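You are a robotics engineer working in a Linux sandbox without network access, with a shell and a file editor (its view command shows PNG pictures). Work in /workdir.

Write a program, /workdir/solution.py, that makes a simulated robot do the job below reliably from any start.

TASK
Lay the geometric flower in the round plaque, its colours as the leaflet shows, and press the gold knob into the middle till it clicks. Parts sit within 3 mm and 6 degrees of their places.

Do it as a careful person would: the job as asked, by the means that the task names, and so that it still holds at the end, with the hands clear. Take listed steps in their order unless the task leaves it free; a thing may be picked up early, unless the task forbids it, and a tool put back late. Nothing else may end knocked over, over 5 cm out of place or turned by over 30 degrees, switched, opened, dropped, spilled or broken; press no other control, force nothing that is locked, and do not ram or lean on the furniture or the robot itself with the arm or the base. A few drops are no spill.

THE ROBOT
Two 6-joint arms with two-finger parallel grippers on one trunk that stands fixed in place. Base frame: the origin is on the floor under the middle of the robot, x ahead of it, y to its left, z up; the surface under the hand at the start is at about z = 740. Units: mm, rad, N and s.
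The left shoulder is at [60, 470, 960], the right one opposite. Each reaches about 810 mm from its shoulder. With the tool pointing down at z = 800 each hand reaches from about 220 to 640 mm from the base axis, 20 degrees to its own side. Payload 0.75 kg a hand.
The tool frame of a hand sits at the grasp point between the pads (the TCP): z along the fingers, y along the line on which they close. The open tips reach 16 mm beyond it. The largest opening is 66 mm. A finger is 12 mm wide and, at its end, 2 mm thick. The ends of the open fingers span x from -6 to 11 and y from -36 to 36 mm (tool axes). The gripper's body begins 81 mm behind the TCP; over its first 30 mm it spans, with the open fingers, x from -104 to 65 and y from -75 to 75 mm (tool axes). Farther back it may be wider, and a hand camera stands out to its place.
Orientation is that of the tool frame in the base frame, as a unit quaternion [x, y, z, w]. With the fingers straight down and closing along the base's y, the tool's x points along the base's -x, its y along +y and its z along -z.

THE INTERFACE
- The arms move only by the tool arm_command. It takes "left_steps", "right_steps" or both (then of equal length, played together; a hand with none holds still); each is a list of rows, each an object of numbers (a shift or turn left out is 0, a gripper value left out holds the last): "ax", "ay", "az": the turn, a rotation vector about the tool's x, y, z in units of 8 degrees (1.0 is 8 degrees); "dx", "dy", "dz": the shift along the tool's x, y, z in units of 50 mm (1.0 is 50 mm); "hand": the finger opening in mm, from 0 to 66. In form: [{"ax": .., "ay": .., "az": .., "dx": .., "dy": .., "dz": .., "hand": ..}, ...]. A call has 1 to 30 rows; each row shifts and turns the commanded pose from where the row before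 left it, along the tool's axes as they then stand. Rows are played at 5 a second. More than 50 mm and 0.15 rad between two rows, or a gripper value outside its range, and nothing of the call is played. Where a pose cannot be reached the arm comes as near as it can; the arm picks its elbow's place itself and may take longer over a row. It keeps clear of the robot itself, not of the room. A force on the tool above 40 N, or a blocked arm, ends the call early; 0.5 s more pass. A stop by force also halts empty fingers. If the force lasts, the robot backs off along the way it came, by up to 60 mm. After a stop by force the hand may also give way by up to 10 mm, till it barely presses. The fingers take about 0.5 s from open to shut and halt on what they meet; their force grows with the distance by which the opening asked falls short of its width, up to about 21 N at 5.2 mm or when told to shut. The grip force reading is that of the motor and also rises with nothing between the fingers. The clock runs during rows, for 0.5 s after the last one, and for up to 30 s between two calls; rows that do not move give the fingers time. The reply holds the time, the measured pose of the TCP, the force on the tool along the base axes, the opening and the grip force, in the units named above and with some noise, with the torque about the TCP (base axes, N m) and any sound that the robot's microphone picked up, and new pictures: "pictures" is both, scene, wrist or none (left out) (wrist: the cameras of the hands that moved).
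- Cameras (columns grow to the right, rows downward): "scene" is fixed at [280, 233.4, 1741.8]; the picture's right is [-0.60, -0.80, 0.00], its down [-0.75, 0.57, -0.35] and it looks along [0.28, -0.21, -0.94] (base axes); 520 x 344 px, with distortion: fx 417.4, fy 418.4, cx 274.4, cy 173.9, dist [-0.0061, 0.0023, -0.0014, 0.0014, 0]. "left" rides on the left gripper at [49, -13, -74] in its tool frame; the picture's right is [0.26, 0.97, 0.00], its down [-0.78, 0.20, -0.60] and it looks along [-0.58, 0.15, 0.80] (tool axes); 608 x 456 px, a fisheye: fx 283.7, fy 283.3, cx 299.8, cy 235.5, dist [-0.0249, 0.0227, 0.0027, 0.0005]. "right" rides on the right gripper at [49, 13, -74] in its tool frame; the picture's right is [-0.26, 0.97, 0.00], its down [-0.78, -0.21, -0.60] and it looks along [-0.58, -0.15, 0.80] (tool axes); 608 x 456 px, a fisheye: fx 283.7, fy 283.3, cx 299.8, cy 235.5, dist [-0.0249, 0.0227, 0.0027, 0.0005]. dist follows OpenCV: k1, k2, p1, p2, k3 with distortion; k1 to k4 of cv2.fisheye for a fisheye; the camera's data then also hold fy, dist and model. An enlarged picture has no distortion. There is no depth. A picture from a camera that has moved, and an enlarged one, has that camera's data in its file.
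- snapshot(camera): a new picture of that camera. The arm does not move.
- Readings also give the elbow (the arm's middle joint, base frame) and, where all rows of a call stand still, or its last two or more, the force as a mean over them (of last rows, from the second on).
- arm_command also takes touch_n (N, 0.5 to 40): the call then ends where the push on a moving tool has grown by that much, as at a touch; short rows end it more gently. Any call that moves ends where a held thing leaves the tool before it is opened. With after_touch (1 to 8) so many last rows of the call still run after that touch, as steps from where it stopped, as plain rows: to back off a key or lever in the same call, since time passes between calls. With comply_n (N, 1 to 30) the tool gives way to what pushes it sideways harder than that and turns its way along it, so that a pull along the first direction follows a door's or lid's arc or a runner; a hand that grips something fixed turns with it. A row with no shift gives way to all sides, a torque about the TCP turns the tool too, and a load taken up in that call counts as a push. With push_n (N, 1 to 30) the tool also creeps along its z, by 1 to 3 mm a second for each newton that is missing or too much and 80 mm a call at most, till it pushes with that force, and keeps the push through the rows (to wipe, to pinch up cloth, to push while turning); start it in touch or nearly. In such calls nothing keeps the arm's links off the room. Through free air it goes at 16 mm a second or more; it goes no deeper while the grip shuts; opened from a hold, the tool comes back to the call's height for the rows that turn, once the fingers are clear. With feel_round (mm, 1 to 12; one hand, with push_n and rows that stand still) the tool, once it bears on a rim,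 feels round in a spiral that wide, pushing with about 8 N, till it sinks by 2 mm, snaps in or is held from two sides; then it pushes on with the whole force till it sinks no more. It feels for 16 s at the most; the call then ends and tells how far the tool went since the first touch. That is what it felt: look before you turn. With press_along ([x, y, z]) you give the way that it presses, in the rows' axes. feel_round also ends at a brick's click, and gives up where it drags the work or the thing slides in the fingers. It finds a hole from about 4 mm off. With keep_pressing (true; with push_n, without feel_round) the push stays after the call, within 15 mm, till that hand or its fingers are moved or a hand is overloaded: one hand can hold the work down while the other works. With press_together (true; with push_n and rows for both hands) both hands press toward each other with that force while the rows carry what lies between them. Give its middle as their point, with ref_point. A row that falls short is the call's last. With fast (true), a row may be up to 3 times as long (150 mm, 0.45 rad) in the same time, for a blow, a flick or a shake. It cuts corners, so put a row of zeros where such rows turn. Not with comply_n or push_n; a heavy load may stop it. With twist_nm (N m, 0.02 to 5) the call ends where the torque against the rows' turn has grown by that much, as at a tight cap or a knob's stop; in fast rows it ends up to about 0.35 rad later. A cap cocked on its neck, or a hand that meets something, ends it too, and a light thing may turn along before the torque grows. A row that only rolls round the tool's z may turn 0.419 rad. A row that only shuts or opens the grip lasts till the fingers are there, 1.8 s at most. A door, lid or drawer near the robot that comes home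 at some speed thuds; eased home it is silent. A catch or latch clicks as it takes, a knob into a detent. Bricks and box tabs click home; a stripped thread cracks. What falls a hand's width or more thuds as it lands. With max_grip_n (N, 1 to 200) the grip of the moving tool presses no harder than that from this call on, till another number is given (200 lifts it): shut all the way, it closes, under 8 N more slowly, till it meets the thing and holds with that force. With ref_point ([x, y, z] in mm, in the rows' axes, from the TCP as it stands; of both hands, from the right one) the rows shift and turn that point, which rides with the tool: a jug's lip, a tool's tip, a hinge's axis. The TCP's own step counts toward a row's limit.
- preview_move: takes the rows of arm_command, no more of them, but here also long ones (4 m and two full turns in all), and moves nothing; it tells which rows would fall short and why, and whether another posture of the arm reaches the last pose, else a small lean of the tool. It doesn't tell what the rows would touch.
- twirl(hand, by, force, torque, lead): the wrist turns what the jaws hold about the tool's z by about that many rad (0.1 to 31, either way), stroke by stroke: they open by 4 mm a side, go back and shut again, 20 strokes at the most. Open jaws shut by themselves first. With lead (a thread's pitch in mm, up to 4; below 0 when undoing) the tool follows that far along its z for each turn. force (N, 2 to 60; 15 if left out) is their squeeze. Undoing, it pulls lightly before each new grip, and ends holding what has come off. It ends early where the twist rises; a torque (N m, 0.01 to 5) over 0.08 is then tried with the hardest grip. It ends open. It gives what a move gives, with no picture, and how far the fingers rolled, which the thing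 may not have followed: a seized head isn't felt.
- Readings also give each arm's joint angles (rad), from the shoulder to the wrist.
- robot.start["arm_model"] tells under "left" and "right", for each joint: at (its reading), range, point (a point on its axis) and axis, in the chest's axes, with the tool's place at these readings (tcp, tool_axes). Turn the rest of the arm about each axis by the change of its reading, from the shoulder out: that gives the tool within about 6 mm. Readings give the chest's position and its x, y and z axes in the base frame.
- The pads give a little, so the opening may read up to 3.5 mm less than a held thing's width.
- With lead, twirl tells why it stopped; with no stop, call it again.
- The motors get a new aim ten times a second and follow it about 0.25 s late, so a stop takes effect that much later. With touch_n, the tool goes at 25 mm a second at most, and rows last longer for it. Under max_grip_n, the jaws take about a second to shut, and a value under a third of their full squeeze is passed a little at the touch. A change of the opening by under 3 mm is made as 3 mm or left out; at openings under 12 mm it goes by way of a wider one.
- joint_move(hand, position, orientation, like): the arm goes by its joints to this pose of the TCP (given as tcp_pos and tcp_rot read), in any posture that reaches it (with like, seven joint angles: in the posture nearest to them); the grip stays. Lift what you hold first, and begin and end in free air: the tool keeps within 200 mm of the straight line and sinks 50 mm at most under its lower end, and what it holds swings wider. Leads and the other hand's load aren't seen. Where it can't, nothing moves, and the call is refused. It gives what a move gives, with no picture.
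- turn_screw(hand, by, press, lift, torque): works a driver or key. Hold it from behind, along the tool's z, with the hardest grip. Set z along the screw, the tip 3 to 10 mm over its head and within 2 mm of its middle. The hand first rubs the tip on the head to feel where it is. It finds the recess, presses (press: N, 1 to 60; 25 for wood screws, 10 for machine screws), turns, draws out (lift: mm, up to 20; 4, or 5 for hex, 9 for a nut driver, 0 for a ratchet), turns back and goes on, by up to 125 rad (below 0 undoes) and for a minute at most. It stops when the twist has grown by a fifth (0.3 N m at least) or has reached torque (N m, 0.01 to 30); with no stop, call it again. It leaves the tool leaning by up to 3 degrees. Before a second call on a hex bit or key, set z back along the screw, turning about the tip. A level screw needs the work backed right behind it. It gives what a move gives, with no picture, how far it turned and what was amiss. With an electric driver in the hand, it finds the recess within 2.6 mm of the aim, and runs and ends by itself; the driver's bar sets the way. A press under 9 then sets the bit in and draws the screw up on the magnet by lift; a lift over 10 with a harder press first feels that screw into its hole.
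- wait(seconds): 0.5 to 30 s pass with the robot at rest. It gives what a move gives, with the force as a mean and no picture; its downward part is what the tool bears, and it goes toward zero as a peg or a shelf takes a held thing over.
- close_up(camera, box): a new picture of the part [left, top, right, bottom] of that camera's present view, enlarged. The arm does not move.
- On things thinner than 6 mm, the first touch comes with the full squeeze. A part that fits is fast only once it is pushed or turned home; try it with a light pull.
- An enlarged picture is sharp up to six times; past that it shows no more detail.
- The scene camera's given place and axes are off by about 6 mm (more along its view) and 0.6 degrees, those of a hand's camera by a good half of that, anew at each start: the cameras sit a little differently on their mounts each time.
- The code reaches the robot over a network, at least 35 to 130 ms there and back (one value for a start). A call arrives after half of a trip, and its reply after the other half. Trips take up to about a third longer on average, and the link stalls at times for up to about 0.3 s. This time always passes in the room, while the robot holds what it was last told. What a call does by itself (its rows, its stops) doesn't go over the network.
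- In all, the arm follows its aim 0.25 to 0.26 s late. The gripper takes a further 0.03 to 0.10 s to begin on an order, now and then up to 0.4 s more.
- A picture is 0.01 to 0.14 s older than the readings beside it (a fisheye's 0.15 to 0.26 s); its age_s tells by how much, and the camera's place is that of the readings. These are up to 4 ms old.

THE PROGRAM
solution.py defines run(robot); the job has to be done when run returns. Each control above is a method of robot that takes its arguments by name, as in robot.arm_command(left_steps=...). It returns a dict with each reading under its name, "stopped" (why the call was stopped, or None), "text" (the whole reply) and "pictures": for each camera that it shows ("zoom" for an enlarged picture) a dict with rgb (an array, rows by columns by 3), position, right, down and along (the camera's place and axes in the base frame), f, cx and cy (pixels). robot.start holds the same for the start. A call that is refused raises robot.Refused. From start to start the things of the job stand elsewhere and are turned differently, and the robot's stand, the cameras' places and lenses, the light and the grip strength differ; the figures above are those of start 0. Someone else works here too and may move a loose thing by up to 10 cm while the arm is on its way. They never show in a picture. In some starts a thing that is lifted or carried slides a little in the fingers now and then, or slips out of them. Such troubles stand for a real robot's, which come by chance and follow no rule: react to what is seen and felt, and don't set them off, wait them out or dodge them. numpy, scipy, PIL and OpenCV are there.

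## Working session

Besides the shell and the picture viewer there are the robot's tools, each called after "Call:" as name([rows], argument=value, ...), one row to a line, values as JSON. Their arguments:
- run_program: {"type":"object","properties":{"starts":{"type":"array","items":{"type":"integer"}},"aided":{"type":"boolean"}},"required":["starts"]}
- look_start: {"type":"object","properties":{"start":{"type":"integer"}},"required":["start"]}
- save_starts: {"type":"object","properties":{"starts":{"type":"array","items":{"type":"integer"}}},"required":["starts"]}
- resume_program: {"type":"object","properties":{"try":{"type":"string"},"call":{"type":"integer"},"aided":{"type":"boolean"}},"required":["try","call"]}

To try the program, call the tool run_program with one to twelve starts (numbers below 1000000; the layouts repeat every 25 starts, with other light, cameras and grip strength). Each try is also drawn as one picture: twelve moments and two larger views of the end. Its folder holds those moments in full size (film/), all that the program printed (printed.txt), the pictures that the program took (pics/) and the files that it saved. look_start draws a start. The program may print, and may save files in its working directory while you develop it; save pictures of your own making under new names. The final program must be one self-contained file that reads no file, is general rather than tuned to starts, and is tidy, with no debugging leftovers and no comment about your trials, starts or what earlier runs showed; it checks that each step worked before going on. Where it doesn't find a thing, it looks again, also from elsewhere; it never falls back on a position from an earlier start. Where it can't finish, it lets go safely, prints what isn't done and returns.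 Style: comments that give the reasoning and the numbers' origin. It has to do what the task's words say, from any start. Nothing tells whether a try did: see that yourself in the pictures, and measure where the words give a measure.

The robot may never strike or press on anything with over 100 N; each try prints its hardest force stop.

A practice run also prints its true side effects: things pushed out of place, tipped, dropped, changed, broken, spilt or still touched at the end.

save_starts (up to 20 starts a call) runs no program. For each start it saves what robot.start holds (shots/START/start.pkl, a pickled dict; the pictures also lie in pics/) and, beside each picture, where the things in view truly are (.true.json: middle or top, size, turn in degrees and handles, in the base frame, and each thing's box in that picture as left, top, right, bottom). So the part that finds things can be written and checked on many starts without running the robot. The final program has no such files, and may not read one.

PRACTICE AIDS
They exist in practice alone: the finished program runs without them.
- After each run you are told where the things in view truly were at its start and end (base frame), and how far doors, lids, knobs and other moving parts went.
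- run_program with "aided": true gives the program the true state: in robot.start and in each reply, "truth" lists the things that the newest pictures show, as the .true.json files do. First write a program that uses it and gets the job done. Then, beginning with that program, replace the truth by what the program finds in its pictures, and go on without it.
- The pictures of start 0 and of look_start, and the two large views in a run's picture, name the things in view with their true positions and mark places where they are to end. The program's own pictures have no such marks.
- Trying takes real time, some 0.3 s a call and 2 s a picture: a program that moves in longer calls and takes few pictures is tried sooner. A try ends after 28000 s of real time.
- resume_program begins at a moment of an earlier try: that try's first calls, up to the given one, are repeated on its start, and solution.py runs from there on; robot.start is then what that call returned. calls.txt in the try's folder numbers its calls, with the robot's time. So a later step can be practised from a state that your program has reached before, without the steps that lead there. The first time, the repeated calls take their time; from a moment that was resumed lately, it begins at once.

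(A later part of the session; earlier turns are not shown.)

View /workdir/runs/075_start176/film.png

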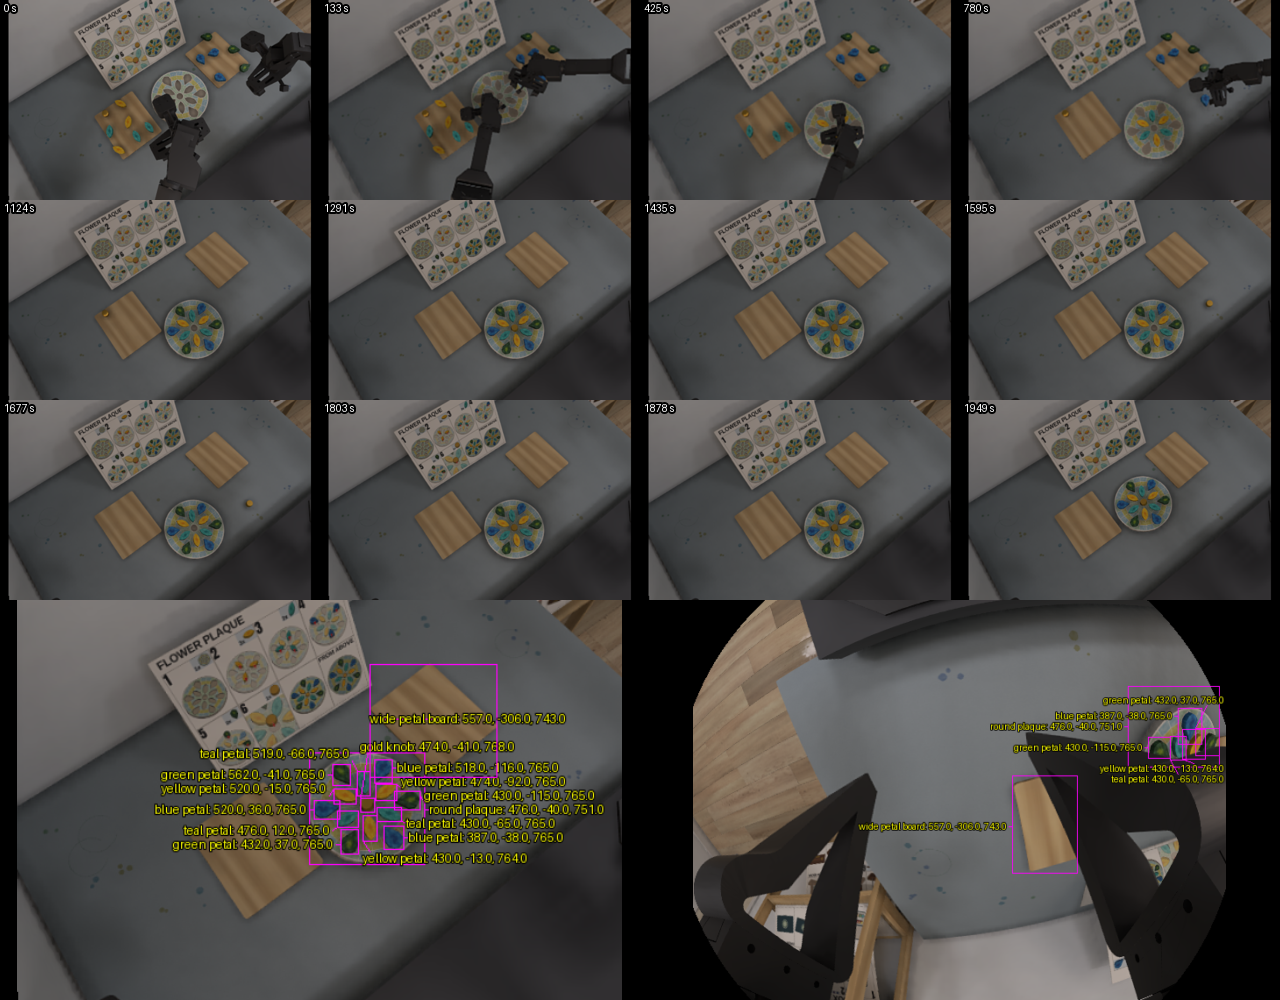

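```bash
cd /workdir/dev/src; cat 10_geom.py 20_shapes.py 40_parts.py
```

```text
"""Lay the geometric flower in the round plaque as the leaflet shows, and press the gold knob home.

The plan:
1. Fold the arms away; find the plaque, the parts and the leaflet's colours with the fixed camera.
2. Calibrate each arm on the plaque. The readings are off by millimetres and degrees, and a pocket leaves 0.5 mm.
3. Draw the plaque to where the arms reach all of its pockets from above.
4. Lay each part: find it again from close by, take it, measure it in the fingers and the plaque under it,
   slip it into its pocket point first, let go, and look whether it lies there.
5. Press the knob till its click is heard, and push the plaque back to where it was.
After any trouble the hands are freed and the whole table is looked over again.

Units are mm, rad and N; poses are in the base frame unless another one is named.
"""
import functools
import itertools
import math
import re

import cv2
import numpy as np
from scipy.optimize import least_squares
from scipy.spatial.transform import Rotation

# ---------------------------------------------------------------- Geometry and pictures

EX, EY, EZ = np.eye(3)


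def unit(v):
    return v / np.linalg.norm(v, axis=-1, keepdims=True)


def apart(a, b):
    """Distance as seen from above."""
    return np.linalg.norm(a[:2] - b[:2])


def turn(vector):
    """Rotation matrix of a rotation vector."""
    return cv2.Rodrigues(np.array(vector, float))[0]


def turn_vector(matrix):
    return Rotation.from_matrix(matrix).as_rotvec()


def swing(start, end):
    """The shortest rotation from one unit vector to another."""
    axis = np.cross(start, end)
    return turn(axis * math.atan2(np.linalg.norm(axis), start @ end) / (np.linalg.norm(axis) + 1e-12))


def wrap(angle, period=2 * math.pi):
    return (angle + period / 2) % period - period / 2


def heading(v):
    return math.atan2(v[1], v[0])


def level(angle):
    """Horizontal unit vector with this heading."""
    return np.array([math.cos(angle), math.sin(angle), 0.0])


class Pose:
    """A rigid transform: a @ b chains two, a(points) moves points."""

    def __init__(self, R=np.eye(3), p=(0, 0, 0)):
        self.R, self.p = np.array(R, float), np.array(p, float)

    @staticmethod
    def flat(x, y, z, yaw=0.0):
        return Pose(turn(EZ * yaw), (x, y, z))

    def __matmul__(self, other):
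        return Pose(self.R @ other.R, self.R @ other.p + self.p)

    def __call__(self, points):
        return np.asarray(points, float) @ self.R.T + self.p

    def inv(self):
        return Pose(self.R.T, -self.R.T @ self.p)

    def shifted(self, by):
        return Pose(self.R, self.p + by)

    @property
    def yaw(self):
        return heading(self.R[:, 0])

    @property
    def tilt(self):
        return math.acos(np.clip(self.R[2, 2], -1, 1))


class Picture:
    """A picture with its lens model; pose maps camera axes (right, down, along) to the base.

    white is the colour in which this camera shows white. A hand's picture also has the tool's pose, read and true.
    """

    def __init__(self, data, white=None):
        self.rgb, self.white, self.read, self.tool = data["rgb"], white, None, None
        u, _, vt = np.linalg.svd(np.array([data["right"], data["down"], data["along"]], float).T)
        self.pose = Pose(u @ vt, data["position"])
        self.focal = np.array([data["f"], data.get("fy", data["f"])], float)
        self.middle = np.array([data["cx"], data["cy"]], float)
        self.fisheye = data.get("model") == "fisheye"
        self.dist = np.array(data.get("dist", np.zeros(5)), float)

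    def pixels(self, points):
        """Pixels of points given in the camera's frame, by OpenCV's two lens models."""
        xy, z, k = points[..., :2], points[..., 2:], self.dist
        if self.fisheye:
            r = np.linalg.norm(xy, axis=-1, keepdims=True) + 1e-9
            t = np.arctan2(r, z)
            s = t * t
            xy = xy / r * t * (1 + s * (k[0] + s * (k[1] + s * (k[2] + s * k[3]))))
        else:
            xy = xy / np.maximum(z, 1e-3)
            if k.any():
                s = (xy * xy).sum(-1, keepdims=True)
                skew = np.array([k[3], k[2]])
                xy = xy * (1 + s * (k[0] + s * (k[1] + s * k[4])) + 2 * (xy @ skew)[..., None]) + s * skew
        return xy * self.focal + self.middle

    def sample(self, image, points):
        """Values of the image where a 2-d array of camera-frame points appears; 0 outside."""
        uv = np.clip(self.pixels(points), -9, 9999).astype(np.float32)
        return cv2.remap(image, uv[..., 0], uv[..., 1], cv2.INTER_LINEAR)


class TopView:
    """A picture redrawn, with pitch mm to a pixel, on the xy plane of a frame that is given in the camera's frame."""

    def __init__(self, picture, frame, xs, ys, pitch):
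        self.corner, self.pitch = np.array([xs[0], ys[0]], float), pitch
        x, y = np.meshgrid(np.arange(xs[0], xs[1], pitch), np.arange(ys[0], ys[1], pitch))
        self.xy = np.stack([x, y], -1)
        self.rgb = picture.sample(picture.rgb, frame(np.stack([x, y, 0 * x], -1))).astype(np.float32)

    def place(self, column, row):
        return self.corner + self.pitch * np.array([column, row])
# ---------------------------------------------------------------- The plaque

def mirrored(half):
    """Anticlockwise outline from its upper half, which starts and ends on the x axis."""
    half = np.array(half, float)
    return np.vstack([half, half[-2:0:-1] * [1, -1]])


def regular(radius, corners, phase=0.0):
    a = phase + np.arange(corners) * 2 * math.pi / corners
    return radius * np.c_[np.cos(a), np.sin(a)]


def edge_normals(outline):
    along = unit(np.roll(outline, -1, 0) - outline)
    return np.c_[along[:, 1], -along[:, 0]]


def grown(outline, by):
    """The outline with each edge moved outward."""
    n = edge_normals(outline)
    before = np.roll(n, 1, 0)
    return outline + by * (n + before) / (1 + (n * before).sum(1, keepdims=True))


def lifted(xy, z=0.0):
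    return np.c_[xy, np.full(len(xy), z)]


def along_edge(a, b, pitch, margin):
    """Points on a line, kept off its ends, where corners blur the edge."""
    length = np.linalg.norm(b - a)
    count = max(1, int((length - 2 * margin) / pitch) + 1)
    s = np.linspace(margin, length - margin, count) if count > 1 else np.array([length / 2])
    return a + s[:, None] * (b - a) / length


# The table's height is the task's. All other sizes are the kit's own, measured in enlarged pictures.
# The plaque's frame is in the middle of its top, with x through a slim pocket.
TABLE_Z = 740.0
PLAQUE_RADIUS, PLAQUE_HEIGHT, POCKET_DEPTH = 124.0, 22.0, 6.0
PLAQUE_Z = TABLE_Z + PLAQUE_HEIGHT
SLIM_POCKET = mirrored([(28.64, 0), (19.18, 8.45), (8.02, 13.01), (-8.02, 13.01), (-19.18, 8.45), (-28.64, 0)])
WIDE_POCKET = mirrored([(20.45, 0), (15.31, 11.26), (7.1, 18.44), (-7.1, 18.44), (-36.83, 0)])
KNOB_HOLE = regular(14.89, 12, math.pi / 12)
SLIM_RING, WIDE_RING = 51.52, 95.2
SIXTH = math.pi / 3
# Outline and place of six slim pockets, of six wide ones between and beyond them, and of the knob's hole.
POCKETS = ([(SLIM_POCKET, Pose.flat(*level(k * SIXTH) * SLIM_RING, k * SIXTH)) for k in range(6)]
           + [(WIDE_POCKET, Pose.flat(*level((k + .5) * SIXTH) * WIDE_RING, (k + .5) * SIXTH)) for k in range(6)]
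           + [(KNOB_HOLE, Pose())])
# ---------------------------------------------------------------- The parts

PART_HEIGHT, BEVEL = 16.6, 0.25
FREE = 1e3  # the spread of something that is not known


class Kind:
    """A sort of part: an upright prism with its origin in the middle of its bottom, between its flats.

    It looks the same after a turn by 2 pi / turns. sunk is what shows of it above its pocket.
    """

    def __init__(self, name, colour, outline, turns, height=PART_HEIGHT):
        self.name, self.colour, self.outline, self.turns, self.height = name, colour, outline, turns, height
        self.top = lifted(grown(outline, -BEVEL), height)
        self.round = turns > 2
        self.width = np.ptp(outline[:, 1])
        self.normals = edge_normals(outline)
        if height == PART_HEIGHT:
            self.sunk = type(self)(name, colour, outline, turns, height - POCKET_DEPTH)

    def silhouette(self, eye):
        """Corners of its outline as seen from a point, both in its own frame."""
        facing = ((eye[:2] - self.outline) * self.normals).sum(1) > 0
        corners = []
        for k, (bottom, top) in enumerate(zip(lifted(self.outline), self.top)):
            corners.append(bottom if facing[k - 1] else top)
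            if facing[k] != facing[k - 1]:
                corners.append(bottom if facing[k] else top)
        return np.array(corners)

    def edges(self, eye):
        """Points on the edges that show from there, and their directions."""
        corners = self.silhouette(eye)
        sides = zip(corners, np.roll(corners, -1, 0))
        return np.array([(p, unit(b - a)) for a, b in sides for p in along_edge(a, b, 1.5, 1.0)]).transpose(1, 0, 2)


class Knob(Kind):
    """A cylinder with a dome, which is the cap of a ball."""

    DOME, BALL = 4.4, 23.7
    RING = lifted(regular(1.0, 48))

    def edges(self, eye):
        """Its wall mirrors what is around it and hardly shows. The dome's rim shows all round, and tells the tilt."""
        centre = EZ * (self.height + self.DOME - self.BALL)
        ahead, up = self.RING @ eye, eye[2] - centre[2]
        # Seen from low down, the dome hides its far rim.
        horizon = np.arctan2(ahead, up) + np.arccos(np.minimum(1, self.BALL / np.hypot(ahead, up)))
        slope = np.minimum(horizon, math.asin((self.width / 2 - BEVEL) / self.BALL))[:, None]
        rim = centre + self.BALL * (self.RING * np.sin(slope) + EZ * np.cos(slope))
        foot = self.RING[(ahead > (self.width + np.linalg.norm(eye[:2])) / 2) & (self.height == PART_HEIGHT)]
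        return (np.vstack([rim, self.width / 2 * foot]),
                np.vstack([unit(np.roll(rim, -1, 0) - np.roll(rim, 1, 0)), np.cross(EZ, foot)]))


# A petal is half a millimetre smaller all round than its pocket.
SLIM, WIDE = grown(SLIM_POCKET, -0.5), grown(WIDE_POCKET, -0.5)
YELLOW = Kind("yellow petal", "yellow", SLIM, 2)
TEAL = Kind("teal petal", "teal", SLIM, 2)
BLUE = Kind("blue petal", "blue", WIDE, 1)
GREEN = Kind("green petal", "green", WIDE, 1)
KNOB = Knob("gold knob", "yellow", regular(14.05, 32, math.pi / 32), 32)
PETALS = (YELLOW, TEAL, BLUE, GREEN)
KINDS = PETALS + (KNOB,)
SAME_PLACE = SLIM[:, 1].max() * 2 - 1  # two parts cannot lie nearer to each other than a slim petal is wide


def colour_margin(rgb, white, colour):
    """How far each pixel lies inside a part's range of colour (below 0: outside).

    Ratios of channels don't change with shade. The bounds run between the parts and the nearest
    other things: wood and olive tiles for yellow, the grey-blue table, the pale green tiles.
    """
    r, g, b = np.moveaxis(np.log(rgb / white + 0.04), -1, 0)
    red, blue = r - g, b - g
    bounds = {"yellow": (-blue - 0.75, 3 * red),
              "glint": (-blue - 0.5, 3 * (red - 0.12)),
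              "teal": (-red - 0.38, 2 * (0.22 - blue), 3 * (blue + 0.17)),
              "blue": (-red - 0.3, 1.5 * (blue - 0.25)),
              "green": (2 * (-red - 0.06), 2 * (-blue - 0.12), -g - 0.3)}[colour]
    return np.minimum.reduce(bounds).astype(np.float32)


def colour_contrast(rgb, colour):
    """A measure that drops where one passes from such a part to anything around it."""
    weights = {"yellow": (1, 0, -1), "teal": (-1, 1, 0), "blue": (-1, 0, 1), "green": (-1.9, 1.6, -0.2)}[colour]
    return np.log(rgb + 5) @ np.float32(weights)


def colour_mask(view, white, colour):
    rgb = cv2.GaussianBlur(view.rgb, (0, 0), 0.7)
    mask = np.uint8(colour_margin(rgb, white, colour) > 0)
    if colour == "yellow":  # gold is paler where it mirrors a lamp or the table, but redder than the olive tiles
        mask |= colour_margin(rgb, white, "glint") > 0
    return cv2.morphologyEx(cv2.morphologyEx(mask, cv2.MORPH_CLOSE, np.ones((3, 3))), cv2.MORPH_OPEN, np.ones((3, 3)))


def match_part(view, mask, kind, eye):
    """Best place for a part's silhouette on a mask of its colour: score (1 is a full match), pixel, yaw, drawing."""
    matches = []
    size = int(110 / view.pitch) | 1
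    for yaw in np.arange(0, 2 * math.pi / kind.turns, 0.2):
        part = Pose.flat(0, 0, -kind.height / 2, yaw)
        corners = part(kind.silhouette(part.inv()(eye)))
        flat = eye[:2] + (corners[:, :2] - eye[:2]) * eye[2] / (eye[2] - corners[:, 2:])
        drawn = np.zeros((size, size), np.uint8)
        flat -= 0.7 * view.pitch * unit(flat)  # a polygon is drawn with its edge's pixels
        cv2.fillConvexPoly(drawn, np.int32(16 * (flat / view.pitch + size // 2)), 1, 8, 4)
        # Colour just outside counts against a match, or the small knob would fit inside any yellow petal.
        rim = cv2.dilate(drawn, np.ones((7, 7), np.uint8)) - drawn
        weights = (drawn / drawn.sum() - 0.7 * rim / rim.sum()).astype(np.float32)
        _, score, _, place = cv2.minMaxLoc(cv2.matchTemplate(np.pad(mask, size // 2), weights, cv2.TM_CCORR))
        matches.append((score, place, yaw, drawn))
    return max(matches, key=lambda match: match[0])


def spot_parts(picture, colour, xs, ys, support, pitch=1.2):
    """Rough poses of the parts of one colour in an area: a list of (kind, pose, score)."""
    z = support + 9
    view = TopView(picture, picture.pose.inv() @ Pose.flat(0, 0, z), xs, ys, pitch)
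    count, labels, boxes, middles = cv2.connectedComponentsWithStats(colour_mask(view, picture.white, colour))
    found = []
    for k in range(1, count):
        left, top, width, height, _ = boxes[k]
        blob = np.pad(labels[top:top + height, left:left + width] == k, 8).astype(np.float32)
        eye = picture.pose.p - np.r_[view.place(*middles[k]), z]
        # A part covers 600 to 2000 square mm. Those that touch in the picture are taken off their blob one by one.
        while 350 < blob.sum() * pitch ** 2 < 9000:
            matches = [(*match_part(view, blob, kind, eye), kind) for kind in KINDS if kind.colour == colour]
            score, (column, row), yaw, drawn, kind = max(matches, key=lambda match: match[0])
            if score < 0.45:
                break
            x, y = view.place(left - 8 + column, top - 8 + row)
            found.append((kind, Pose.flat(x, y, z - kind.height / 2, yaw), score))
            half = len(drawn) // 2
            cover = np.zeros(np.add(blob.shape, 2 * half), np.uint8)
            cover[row:row + len(drawn), column:column + len(drawn)] = cv2.dilate(drawn, np.ones((5, 5), np.uint8))
            blob *= 1 - cover[half:-half, half:-half]
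    return found


def find_patch(pictures, colour, point, known):
    """The patch of a colour nearest to a point that is none of the known parts: (middle, yaw, width), or None.

    What two pictures from different sides both show in a level plane is a thing's cross-section there.
    """
    plane = Pose.flat(*point)
    views = [TopView(picture, picture.pose.inv() @ plane, (-70, 70), (-70, 70), 1.0) for picture in pictures]
    mask = np.minimum.reduce([colour_mask(view, picture.white, colour) for view, picture in zip(views, pictures)])
    for kind, pose in known:
        outline = plane.inv()(pose(lifted(grown(kind.outline, 3))))[:, :2]
        cv2.fillConvexPoly(mask, np.int32(outline - views[0].corner), 0)
    contours, _ = cv2.findContours(mask, cv2.RETR_EXTERNAL, cv2.CHAIN_APPROX_SIMPLE)
    patches = [cv2.minAreaRect(contour) for contour in contours if cv2.contourArea(contour) > 220]
    # A petal reaches 29 mm from its patch's middle: farther off than 40 mm, the views' edge may cut it short.
    patches = [patch for patch in patches if np.linalg.norm(views[0].place(*patch[0])) < 40]
    if not patches:
        return None
    middle, (length, width), degrees = min(patches, key=lambda patch: np.linalg.norm(views[0].place(*patch[0])))
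    return point + np.r_[views[0].place(*middle), 0], math.radians(degrees + 90 * (width > length)), min(length, width)


def near(expected, frame, spreads):
    """Prior for solve_pose: a pose is near the expected one, within these spreads of shift and turn
    along the axes of a frame. Edge points count as good to 0.3 mm, as their errors go together."""
    jac = 0.3 / np.array(spreads, float)[:, None] * np.kron(np.eye(2), frame.T)

    def rows(pose):
        return jac, jac @ np.r_[expected.p - pose.p, turn_vector(expected.R @ pose.R.T)]
    return rows


def fit_part(picture, kind, pose, reaches, prior):
    """Pose of a part in the camera's frame from its edges, and the share of them that agrees."""
    rgb = picture.rgb.astype(np.float32)
    pixel = np.linalg.norm(pose.p) / picture.focal[0]
    pitch, pad, gap = max(0.1, pixel / 3), 8, 2 if kind.round else 3
    inner, outer = slice(pad - gap, -pad - gap), slice(pad + gap, -pad + gap)
    miss = good = None
    for reach in reaches:
        eye = pose.inv().p
        points, tangents = kind.edges(eye)
        outward = unit(np.cross(tangents, eye - points))
        count = math.ceil(max(reach, 1.5 * pixel) / pitch) + pad
        steps = pitch * np.arange(-count, count + 1)
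        # The mean over a millimetre of edge takes out most of the grain.
        strip = sum(picture.sample(rgb, pose((points + shift * tangents)[:, None] + outward[:, None] * steps[:, None]))
                    for shift in (0, -0.5, 0.5))
        strip = cv2.GaussianBlur(strip / 3, (9, 1), 1.3)
        contrast = colour_contrast(strip, kind.colour)
        drop = contrast[:, inner] - contrast[:, outer]
        # A logarithm moves a blurred edge to its dark side; the plain change of colour does not.
        change = np.linalg.norm(strip[:, inner] - strip[:, outer], axis=2)
        # Just inside the edge the colour has to be the part's, or nearly so: its walls lie in shade.
        own = colour_margin(strip[:, :-2 * pad], picture.white, kind.colour) + 0.3 + 0.05 * kind.round
        response = np.maximum(drop, 0) * change ** (1 if reach < 3 else 0.3) * np.clip(own / 0.3, 0, 1) ** 2
        if kind.round and reach < 3:
            response, drop = change, np.ones_like(drop)  # the near rim has gold on both sides
        offset, _, k = peak_offsets(response, steps[pad:-pad])
        rows = np.arange(len(k))
        in_picture = strip[rows, k + 2 * pad - 1].sum(1) > 0
        good = in_picture & (k == response.argmax(1))
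        good &= (own[rows, k] > 0) & (drop[rows, k] > 0.17) & (change[rows, k] > 3)
        if good.sum() < 12:
            return pose, 0.0
        seen = picture.pixels(pose(points + outward * offset[:, None]))
        slack = 0.15 + 0.5 * max(reach, pixel)
        pose, miss = solve_pose(picture, pose, points, tangents, seen, good * 1.0, slack, prior)
    return pose, float((good & (abs(miss) < max(0.3, 0.7 * pixel))).mean())


def fit_plainly(picture, kind, pose, likely, possible, margin=0.07):
    """Fit under the likely prior, unless the wider one agrees better by a margin.

    A silhouette tells a petal's tilt only to about 3 degrees, so a known tilt is better kept.
    """
    fits = [fit_part(picture, kind, pose, (3, 2.5, 1.5, 1, 0.7, 0.5), prior) for prior in (likely, possible)]
    note('   fits', [(f1((fits[0][0].inv() @ p).p), f1(eul(fits[0][0].inv() @ p)), f2(s)) for p, s in fits][1], f2(fits[0][1]))
    return fits[fits[1][1] > fits[0][1] + margin]


def search_knob(picture, kind, start, leans, pitch=0.35):
    """Try these leans of the knob at several distances and all shifts within 8 mm; the best poses come first."""
    middle = start(EZ * kind.height)
    facing = Pose(swing(EZ, unit(middle)), middle)
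    view = TopView(picture, facing, (-45, 45), (-45, 45), pitch)
    soft = cv2.GaussianBlur(view.rgb, (0, 0), 1.2)
    down, right = np.gradient(np.sqrt(soft + 4), axis=(0, 1))  # the root makes the grain the same in light and shade
    xx, xy, yy = ((a * b).sum(2).ravel() for a, b in ((right, right), (right, down), (down, down)))
    gold = cv2.blur(np.clip(colour_margin(soft, picture.white, kind.colour) / 0.3 + 1, 0, 1), (40, 40)).ravel()
    steps = np.arange(-23, 24)
    shifts = np.stack(np.meshgrid(steps, steps), -1).reshape(-1, 2)

    def pixels(points):
        points = points @ facing.R
        return (points[:, :2] / points[:, 2:] * np.linalg.norm(middle) - view.corner) / pitch

    def under(uv):
        stride = np.array([1, soft.shape[1]])
        return (np.int32(np.round(uv)) @ stride)[:, None] + shifts @ stride

    found = []
    for lean, scale in itertools.product(leans, (0.92, 0.96, 1, 1.04)):
        pose = Pose(turn(lean) @ start.R, scale * middle) @ Pose(p=-EZ * kind.height)
        points, tangents = kind.edges(pose.inv().p)
        uv = pixels(pose(points))
        tx, ty = unit(pixels(pose(points + 0.1 * tangents)) - uv).T[:, :, None]
        a, b, c = (products[under(uv)] for products in (xx, xy, yy))
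        across = np.maximum(a * ty * ty - 2 * b * tx * ty + c * tx * tx, 0)
        # A faint edge counts nearly as much as a strong one, so long as it runs the right way.
        edge = np.maximum(np.sqrt(across) - 2 * np.sqrt(np.maximum(a + c - across, 0)), 0)
        scores = (edge / (edge + 0.035)).mean(0) * gold[under(pixels(middle[None]))[0]]
        found.append((scores.max(), pose.shifted(facing.R[:, :2] @ shifts[scores.argmax()] * pitch * scale)))
    return [pose for _, pose in sorted(found, key=lambda f: -f[0])]


def fit_knob(picture, kind, start, leans, frame, spreads):
    """The best of the likely poses once each is fitted. Seen along its axis, many leans fit: the least is taken."""
    fits = [fit_part(picture, kind, pose, (1.2, 0.9, 0.6, 0.5), near(Pose(pose.R, start.p), frame, spreads))
            for pose in search_knob(picture, kind, start, leans)[:25]]
    return max(fits, key=lambda fit: fit[1] - 0.3 * (start.inv() @ fit[0]).tilt)


def measure_part(picture, kind, rough):
    """A loose part's pose from a rough one, and the share of its edges that agrees.

    A petal is first held level, which keeps the fit on its track, and then let tilt as over a board's edge.
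    Half on a 6 mm board, the small knob leans by up to 25 degrees.
    """
    to_camera = picture.pose.inv()
    pose, base = to_camera @ rough, to_camera.R
    if kind.round:
        grid = itertools.product(np.arange(-4, 5) * 0.1, repeat=2)
        leans = [base @ [a, b, 0] for a, b in grid if math.hypot(a, b) < 0.45]
        pose, share = fit_knob(picture, kind, pose, leans, base, (FREE, FREE, 10, 0.2, 0.2, 0.1))
    else:
        pose, _ = fit_part(picture, kind, pose, (7, 5, 3), near(pose, base, (FREE, FREE, 0.4, 0.01, 0.01, FREE)))
        flat = Pose(base @ turn(EZ * (picture.pose @ pose).yaw), pose.p)
        priors = (near(flat, base, (FREE, FREE, 6, tilt, tilt, FREE)) for tilt in (0.002, 0.2))
        pose, share = fit_plainly(picture, kind, pose, *priors)
    return picture.pose @ pose, share


def measure_held(picture, kind, expected, bumped):
    """A held part's pose in the tool's frame, and the share of its edges that agrees.

    The pads centre it and keep it upright between them; it can still slide and, above all when bumped, pitch.
    """
    tool = picture.pose.inv() @ picture.tool
    start = tool @ expected
    if kind.round:
        leans = [tool.R[:, 1] * 0.07 * k for k in range(-6, 7)]
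        pose, share = fit_knob(picture, kind, start, leans, tool.R, (FREE, 1.5, 10, 0.02, 0.2, 0.1))
    else:
        pose, _ = fit_part(picture, kind, start, (6, 4, 3), near(start, tool.R, (FREE, 0.3, 1, 0.002, 0.005, 0.005)))
        priors = (near(start, tool.R, (FREE, 1.5, 6, 0.002, pitch, 0.05)) for pitch in (0.004, 0.1))
        pose, share = fit_plainly(picture, kind, pose, *priors, margin=-0.04 if bumped else 0.07)
    return tool.inv() @ pose, share


def lies_in(picture, kind, place):
    """Whether the picture shows this kind of part lying level in the pocket with this pose.

    A part in its pocket is within 0.5 mm and 1.5 degrees. The limits leave room for the fit's own error,
    and are still inside the task's 3 mm and 6 degrees.
    """
    to_camera = picture.pose.inv()
    start = to_camera @ place
    # From afar, a blurred edge passes for a change of distance; that is taken out again along the view.
    loose = 0.7 * (np.linalg.norm(start.p) / 150) ** 2
    prior = near(start, to_camera.R, (FREE, FREE, loose, 0.002, 0.002, 0.1 if kind.round else FREE))
    pose, share = fit_part(picture, kind.sunk, start, (4, 3, 2, 1.2, 0.7, 0.5), prior)
    off, view = start.inv() @ pose, start.inv().p
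    aside = np.linalg.norm(off.p - view * off.p[2] / view[2])
    note('seated', kind.name, f1(off.p), f1(eul(off)[2]), f2(share), 'aside', f1(aside))
    keep('seated', pic=picture, name=kind.name, place=place)
    return share > (0.35 if kind.round else 0.55) and aside < 2.5 and (kind.round or abs(off.yaw) < 0.06)
```

```bash
cd /workdir/dev/src; cat 80_lay.py 90_run.py
```

```text
# ---------------------------------------------------------------- Laying the parts

BETWEEN_FINGERS = [170, 70, 430, 330]  # the box of a hand's picture that shows a held part


class Load:
    """A part in a hand: its pose in the tool's frame, where it lay, and whether it has run into something."""

    def __init__(self, kind, pose, origin):
        self.kind, self.pose, self.origin, self.bumped = kind, pose, origin, False
        self.put_downs = 0  # how often the hand has set out to lay it down


def is_holding(arm):
    return arm.load is not None and arm.width > 10  # no part is thinner than 16 mm


def same_turn(kind, pose, yaw):
    """The same part, with its frame turned by its symmetry to lie nearest to this yaw."""
    off = wrap(yaw - pose.yaw)
    return pose @ Pose.flat(0, 0, 0, off if kind.round else off - wrap(off, 2 * math.pi / kind.turns))


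def close_in(table, arm, kind, pose):
    """Plan a grasp and look again from 22 mm above it, which leaves little room for the arm's errors.

    Returns the part's pose, the grasp and its seat. If the part lies otherwise than it seemed, it plans once more.
    """
    for _ in range(2):
        grasp, seat = plan_grasp(table, arm, kind, pose)
        table.travel(arm, pose @ grasp.approach, 66)
        arm.steer((pose @ grasp.approach).shifted(EZ * 22), step=12)
        seen = table.find(arm.look(), kind, pose, 15)
        if seen is None:
            raise Trouble(f"a {kind.name} is not where it was seen")
        seen = same_turn(kind, seen, pose.yaw)
        if abs(wrap(seen.yaw - pose.yaw)) < 0.25:
            # Only a changed tilt can put the grasp out of reach, and the tilt is the least certain part of the pose.
            return seen if arm.reaches(seen @ grasp.approach, 0.005) else Pose(pose.R, seen.p), grasp, seat
        pose = seen
    raise Trouble(f"a {kind.name} has been turned")


def pick(table, arm, kind, pose, grasp):
    """From just above a part, take it and lift it."""
    target = pose @ grasp.approach
    table.botched.append(target)  # till the part is between the fingers
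    arm.steer(target.shifted(EZ * 14), grip=grasp.opening)
    arm.steer(target, step=5)
    note('pick err', f1(arm.pose.p - target.p))
    # Friction makes small corrections overshoot, so a small miss is let be. Too low holds better than too high,
    # and matters only in a pocket, where the fingertips have to stay over the rim.
    for _ in range(3):
        miss = arm.pose.p - target.p + 0.7 * EZ
        if np.linalg.norm(miss[:2] if grasp.lengthwise and miss[2] < 0 else miss) > 2.7 and not arm.rests:
            arm.steer(target)
            note('pick err', f1(arm.pose.p - target.p))
    if arm.pose.p[2] > target.p[2] + 3.5:
        raise Trouble(f"a {kind.name} or something beside it is under a finger")
    middle = arm.pose.inv()(pose([0, 0, TIP_HEIGHT]))
    arm.clasp()
    note('width', arm.width)
    # The pads give by up to 3.5 mm.
    if not kind.width - 5 < arm.width < (60 if grasp.lengthwise else kind.width + 3):
        raise Trouble(f"a {kind.name} did not come between the fingers")
    table.botched.pop()
    R = grasp.hold.R.T
    arm.load = Load(kind, Pose(R, (middle * [1, grasp.lengthwise, 1]) - R @ EZ * TIP_HEIGHT), pose)
    table.lift(arm)


def see_load(arm):
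    """Measure anew how the part sits, as it may have slid. False if it sits askew or too deep between the pads."""
    load = arm.load
    if not is_holding(arm):
        raise Trouble(f"a {load.kind.name} slipped out of the fingers")
    picture = arm.look(BETWEEN_FINGERS)
    pose, share = measure_held(picture, load.kind, load.pose, load.bumped)
    note('held', f1(pose.p), f1((load.pose.inv() @ pose).p), f1(eul(load.pose.inv() @ pose)), f2(share))
    keep('held', pic=picture, name=load.kind.name, expected=load.pose, held=pose, share=share)
    if share > 0.5:
        load.pose = pose
    return share > 0.4 and fingers_height(load.pose.inv()) > POCKET_DEPTH / 2


def insert(table, arm, seat):
    """Bring the held part to the floor of its pocket, by the seat's way. Returns whether it went in.

    Part and plaque are measured by the same camera from the same place, so the camera's errors cancel.
    """
    nose = EX * seat.nose * seat.length

    def tool(*stage):
        return plaque @ seat.pose(*stage) @ arm.load.pose.inv()

    def part():
        return (plaque @ seat.place).inv() @ arm.pose @ arm.load.pose

    def point():
        return part()(nose) - nose

    def hover(height, slack):
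        for _ in range(4):
            note('hover', f1(point()), f1(eul(part())))
            if apart(arm.pose.p, tool(1, 1, -height).p) < slack:
                return True
            arm.steer(tool(1, 1, -height))
        return apart(arm.pose.p, tool(1, 1, -height).p) < slack + 0.7

    plaque = table.plaque
    table.unsure.add(seat.index)  # a part that slips from here on may fall right into its pocket
    table.travel(arm, tool(1, 1, -20))
    if not see_load(arm):
        return False
    plaque = table.see_plaque(arm.look())
    # The laid parts stand 11 mm high, with 4 mm or more between them and the next one.
    if not hover(18, 4):
        return False
    arm.steer(tool(1, 1, -4))
    see_load(arm)
    plaque = table.see_plaque(arm.look())
    if not hover(4, 1.3):
        return False
    arm.load.bumped = True
    # The point dips in and is pushed forward. A few newtons guide the part, and do not turn it in the pads.
    ahead = (plaque @ seat.place).R[:, 0] * seat.nose
    arm.steer(tool(1, 1, min(3.5, seat.tilt * seat.length)), force=NO_FORCE, step=3)
    note('dip  ', f1(point()), f1(eul(part())), f1(arm.force))
    if point()[2] > -1.2:
        arm.steer(tool(1, 1, 3), force=-1.5 * EZ)
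        note('dip  ', f1(point()), f1(eul(part())), f1(arm.force))
    arm.steer(tool(1, 0, 4), force=2.5 * ahead - 1.5 * EZ, step=2)
    note('ahead', f1(point()), f1(eul(part())), f1(arm.force))
    for down in (3, 6):
        if apart(point(), np.zeros(2)) > 5:
            return False  # the point has not caught in the pocket's corner
        arm.steer(tool(0.75, 0, 5), tool(0.5, 0, POCKET_DEPTH), force=2.5 * ahead - down * EZ, step=2)
        note('half ', f1(point()), f1(part().p), f1(eul(part())), f1(arm.force))
        if part().p[2] < -POCKET_DEPTH / 2:
            break
    if apart(point(), np.zeros(2)) > 3.5:
        return False
    arm.steer(tool(0.25, 0, POCKET_DEPTH), tool(0, 0, POCKET_DEPTH), force=ahead - 5 * EZ)
    note('level', f1(part().p), f1(eul(part())), f1(arm.force))
    # With one end on the rim, its middle stays half a pocket's depth too high.
    return part().p[2] < -POCKET_DEPTH / 2 - 0.5


SPINS = sorted(np.arange(-6, 7) * 0.5, key=abs)


def free_spots(table, arm):
    """Bare places on the table near an arm: first those well off the plaque, which may have been moved."""
    spots = [np.array([x, y * arm.sign, TABLE_Z]) for x in range(280, 420, 25) for y in range(120, 440, 25)]
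    # A part reaches 37 mm from its middle, and the open fingers as far.
    spots = [spot for spot in spots
             if apart(spot, table.plaque.p) > PLAQUE_RADIUS + 60 and apart(spot, arm.shoulder) > 310
             and np.linalg.norm(table.wood - spot[:2], axis=1).min(initial=99) > 40
             and all(apart(spot, pose.p) > 75 for _, pose in table.loose)]
    return sorted(spots, key=lambda spot: (apart(spot, table.plaque.p) < PLAQUE_RADIUS + 130, apart(spot, arm.pose.p)))


def put_down(table, arm, taker):
    """Lay the held part where the taker can best take it, or, failing that, where it lay; returns that pose.

    For the other arm, it has to lie as near to it as may be and point at it, so that its hand can lean.
    """
    load = arm.load
    load.put_downs += 1
    hold, yaw = load.pose.inv(), (arm.pose @ load.pose).yaw - arm.bearing(arm.pose.p)
    spots, spins = free_spots(table, arm) if load.put_downs == 1 else [], [yaw + spin for spin in SPINS]
    if taker is not arm:
        spots, spins = sorted(spots, key=lambda spot: apart(spot, taker.shoulder)), (0, math.pi)
    # A part that lay tilted may have to be let go so, on its edge, for the hand's body to clear the table.
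    tilted = Pose(turn(-EZ * load.origin.yaw) @ load.origin.R, EZ * load.origin.tilt * load.kind.width / 2)
    places = (Pose.flat(*spot, taker.bearing(spot) + spin) @ tilt
              for tilt in (Pose(), tilted) for spot in spots for spin in spins)
    place = next((p for p in places if body_is_clear(p @ hold, TABLE_Z + 6) and arm.reaches(p @ hold, 0.1)
                  and body_keeps_off(p @ hold, table.plaque, table.loose)), load.origin)
    note('PUT DOWN', f1(place.p), arm.side, 'for', taker.side)
    table.travel(arm, place @ hold)
    arm.steer((place @ hold).shifted(EZ * 8))
    arm.steer(place @ hold, force=-2 * EZ, step=4)
    table.let_go(arm)
    return place


def take_askew(table, arm, kind, rough, pictures):
    """Take a part that lies on its side or leans on something, across the narrow way of its patch of colour."""
    floor = table.support(rough.p)
    patch = find_patch(pictures, kind.colour, np.r_[rough.p[:2], floor + 10], table.known_parts())
    keep('patch', pics=pictures, name=kind.name, rough=rough, patch=patch)
    if patch is None:
        raise Trouble(f"a {kind.name} is not where it was seen")
    middle, yaw, width = patch
    bearing = arm.bearing(middle)
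    target = arm.tips_at(np.r_[middle[:2], floor + 9], bearing + wrap(yaw - bearing, math.pi), 0.03)
    note('ASKEW', kind.name, f1(middle), f1(math.degrees(yaw)), f1(width))
    table.travel(arm, target, min(66, width + 22))
    arm.steer(target.shifted(EZ * 32))
    arm.steer(target.shifted(EZ * 16))
    if arm.feel_down(16):
        arm.steer(arm.pose.shifted(EZ * 2), force=NO_FORCE)
    arm.clasp()
    note('width', arm.width)
    arm.load = Load(kind, target.inv() @ Pose.flat(*middle[:2], floor, yaw), rough)
    if not is_holding(arm):
        raise Trouble(f"a {kind.name} did not come between the fingers")
    arm.steer(raised(arm.pose, CARRY_Z + 10), step=12)


def lay_flat(table, arm):
    """Set such a part down on the bare table, where it can be found again lying flat.

    Held by its faces, it is let go at a lean of 43 degrees: a petal on its side tips over from 34 degrees on.
    """
    lean = 0.75 if arm.width < PART_HEIGHT + 4 else 0.0

    def is_clear(tool):
        return (arm.reaches(tool, 0.15) and arm.reaches(raised(tool, CARRY_Z + 10), 0.15)
                and body_keeps_off(tool, table.plaque, table.loose))

    tools = (Pose(tool_axes(arm.bearing(spot) + spin) @ turn(EX * side * lean), spot + EZ * 8) @ Pose(p=-FINGERTIP)
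             for spot in free_spots(table, arm) for spin in SPINS for side in (1, -1))
    tool = next(filter(is_clear, tools), None)
    if tool is None:
        raise Trouble("there is no room to lay a part down")
    note('LAY FLAT', f1(tool(FINGERTIP)), lean, f1(eul(tool)), f1(math.degrees(arm.roll(tool))))
    arm.steer(raised(tool, CARRY_Z + 10), step=30)
    arm.steer(tool.shifted(EZ * 24))
    arm.feel_down(26)
    arm.steer(arm.pose, force=NO_FORCE)
    arm.set_grip(arm.width + 9)
    arm.load = None
    arm.steer(arm.pose @ Pose(p=-35 * EZ))
    table.stale = True


def choose_part(table, kind):
    """Take a loose part off the list: one on the plaque first, else the nearest."""
    def misses(pose):
        return sum(apart(pose.p, place) < SAME_PLACE for place in table.missed)

    def candidates():
        return [pose for other, pose in table.loose if other is kind]

    if all(misses(pose) > 1 for pose in candidates()):
        for picture in table.lookouts():
            spotted = spot_parts(picture, kind.colour, WORK_X, picture.pose.p[1] + np.array([-260, 260]), BOARD_Z)
            table.add_loose([(other, pose) for other, pose, _ in spotted], picture.pose.p)
            if any(misses(pose) <= 1 for pose in candidates()):
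                break
    if not candidates():
        raise Trouble(f"no loose {kind.name} is in sight and within reach")
    rough = min(candidates(), key=lambda pose: (misses(pose), -table.support(pose.p), table.distance(pose.p)))
    table.loose = [(other, pose) for other, pose in table.loose if pose is not rough]
    return rough


def plan_grasp(table, arm, kind, pose):
    """The grasp for a part, and the seat that it leads into; no seat if the part has to be laid down nearer first."""
    plans = []
    # The far pockets leave least choice of grasp, so they get the near parts, which leave most.
    pockets = sorted(table.open_pockets(kind), key=lambda k: -apart(table.pocket(k).p, arm.shoulder))
    for rank, index in enumerate(pockets):
        seats = all_seats(kind, index)
        grasp, direct, cost = choose_grasp(arm, kind, pose, table.known_parts(), table.plaque, seats, table.botched)
        covered = any(apart(other.p, table.pocket(index).p) < 35 for _, other in table.loose)
        plans.append((cost + 0.5 * rank + 9 * covered, grasp, direct, seats))
    cost, grasp, direct, seats = min(plans, key=lambda plan: plan[0])
    if grasp is None:
        raise Trouble(f"a {kind.name} lies out of reach")
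    note('PLAN', kind.name, 'pocket', seats[0].index, 'direct', direct, 'lengthwise', grasp.lengthwise, f2(grasp.key), 'cost', f1(cost), 'opening', f1(grasp.opening))
    return grasp, best_seat(arm, table.plaque, seats, grasp.hold) if direct else None


def locate(table, arm, kind, rough):
    """A part's pose from 70 mm above, and if need be from the side too. One that lies askew is laid flat instead."""
    pictures = []
    for aside in (0, 1.3 * arm.sign):
        above = arm.reaching(arm.short_of(rough.p + EZ * 70), arm.bearing(rough.p) + aside, 0.03)
        table.travel(table.use(arm), above, 66)
        pictures.append(arm.look())
        pose = table.find(pictures[-1], kind, rough, 70)
        if pose:
            # If what was found is a neighbour, the part that was looked for takes its place on the list.
            table.loose = [(other, rough if other is kind and apart(place.p, pose.p) < SAME_PLACE else place)
                           for other, place in table.loose]
            return pose
    take_askew(table, arm, kind, rough, pictures)
    lay_flat(table, arm)
    return None


def lay(table, kind):
    """Bring one loose part of a kind into one of its pockets.

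    If it does not go in as it is held, it is laid down and taken afresh, and after that passed to the other arm.
    """
    rough = choose_part(table, kind)
    first = table.nearest_arm(rough.p)
    second = table.other(first)
    for arm, taker in ((first, first), (first, second), (second, second), (second, first), (first, first)):
        table.missed.append(rough.p)  # till it is in the hand; after a trouble, another part is then tried first
        pose = locate(table, arm, kind, rough)
        if pose is None:
            return
        pose, grasp, seat = close_in(table, arm, kind, pose)
        pick(table, arm, kind, pose, grasp)
        table.missed.pop()
        if kind is KNOB:
            table.clicks_before_knob = table.link.clicks
        if seat and any(insert(table, arm, seat) for _ in range(3)):
            table.let_go(arm)
            table.check_pocket(arm, seat.index)
            if seat.index not in table.seated:
                raise Trouble(f"a {kind.name} does not lie in its pocket")
            return
        rough = put_down(table, arm, taker)
    raise Trouble(f"a {kind.name} does not go into its pocket")


KNOB_TOP = PART_HEIGHT + Knob.DOME - POCKET_DEPTH


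def press_knob(table):
    """Press on the seated knob with closed fingertips, harder and harder, till it clicks. True if it has."""
    if table.clicked:
        return True
    arm = table.use(min(table.arms, key=lambda arm: (arm in table.parked, apart(table.plaque.p, arm.shoulder))))
    table.travel(arm, arm.tips_at(table.plaque.p + EZ * 50, None, 0.1), 66)
    dome = arm.tips_at(table.see_plaque(arm.look())(EZ * KNOB_TOP), None, 0.1)
    arm.steer(dome.shifted(EZ * 12), grip=0)
    for _ in range(3):
        arm.steer(dome.shifted(EZ * 5))
        if apart(arm.pose.p, dome.p) < 1.5:
            break
    arm.steer(dome, force=-3 * EZ, step=3)
    note('dome', f1(arm.pose.p - dome.p), f1(arm.force))
    # Push fits take 5 to 45 N, and the robot stops by itself at 40. Fingers that sink by 8 mm have slid off the dome.
    for force in range(8, 60, 4):
        arm.steer(arm.pose, force=-force * EZ)
        note('press', force, f1(arm.pose.p - dome.p), f1(arm.force), table.link.clicks)
        if table.clicked or arm.force[2] > 37 or arm.pose.p[2] < dome.p[2] - 8:
            break
    table.let_go(arm)
    table.stale = True
    return table.clicked
# ---------------------------------------------------------------- The job

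def free_hands(table):
    """Lay down what a hand still holds, and bring the fingers clear of the work."""
    for arm in table.arms:
        if is_holding(arm) and arm.load.put_downs < 2:
            put_down(table, arm, arm)
        elif arm not in table.parked:
            table.let_go(arm)


def persist(table, tries, step, *arguments):
    """Repeat a step till it says that it is done. After any trouble, free the hands and look afresh."""
    troubles = 0
    for _ in range(tries):
        try:
            if table.stale:
                free_hands(table)
                table.survey()
            if step(table, *arguments):
                return
            troubles = 0
        except FAULTS as trouble:
            print("Looking again:", trouble)
            note('TROUBLE', trouble, '' if isinstance(trouble, Trouble) else __import__('traceback').format_exc())
            troubles, table.stale = troubles + 1, True
            if troubles >= min(tries, 10):  # by then each part of a kind has been tried three times
                raise
    raise Trouble("a step did not come to its end")


def read_leaflet(table):
    """Learn which colour belongs in which pocket. The plaque looks the same after a sixth of a turn."""
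    y = table.plaque.p[1]

    def pictures():
        yield table.scene.look(leaflet_plane(y)([(up, across, 0) for up in PAGE_X for across in PAGE_Y]))
        yield table.scene.look()
        yield from table.lookouts()

    for picture in pictures():
        flower = read_flower(picture, y)
        if flower:
            yaw, table.pattern = flower
            table.plaque = nearest_turn(table.plaque, yaw)
            return True
    raise Trouble("the leaflet cannot be read")


def calibrate_arm(table, arm):
    """A plaque that was moved meanwhile would pass for an error of the arm, so it is looked for once more."""
    calibrate(table.use(arm), table.plaque)
    if apart(table.find_plaque()[0].p, table.plaque.p) > 6:
        raise Trouble("the plaque has been moved")
    return True


def lay_next(table, kinds):
    """Lay one more part, in the leaflet's order: the inner ring, the outer one, the knob. True when none is left."""
    kind = next((kind for kind in kinds if table.open_pockets(kind)), None)
    if kind is None:
        return True
    if draw_in(table):
        lay(table, kind)
    return False


def fill_in(table):
    """Check all pockets from above, and lay what is missing or has come out."""
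    table.stale = True
    persist(table, 14, lay_next, KINDS)


def make_flower(table):
    persist(table, 4, read_leaflet)
    for arm in table.arms:
        persist(table, 4, calibrate_arm, arm)
    table.align()
    persist(table, 45, lay_next, PETALS)  # each part may take three rounds or so
    fill_in(table)  # the knob
    fill_in(table)  # a petal that the knob has pushed out on its way in
    persist(table, 4, press_knob)
    fill_in(table)


def put_back(table):
    table.stale = True
    persist(table, 5, push_back)


def withdraw(table):
    """Whatever went before, the hands end empty and folded away."""
    free_hands(table)
    table.fold()


def run(robot):
    table = Table(robot)
    for stage, failure in ((make_flower, "Giving up"), (put_back, "The plaque is not back in its place"),
                           (withdraw, "The hands may not be clear")):
        try:
            stage(table)
        except FAULTS as trouble:
            print(f"{failure}: {trouble}")
    missing = [kind.name for kind in KINDS for _ in table.open_pockets(kind)]
    if missing or not table.pattern:
        print("Not laid:", ", ".join(missing) or "all parts")
    if not table.clicked:
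        print("The knob has not clicked.")
    elif not missing:
        print("The flower is laid and the knob has clicked.")
```

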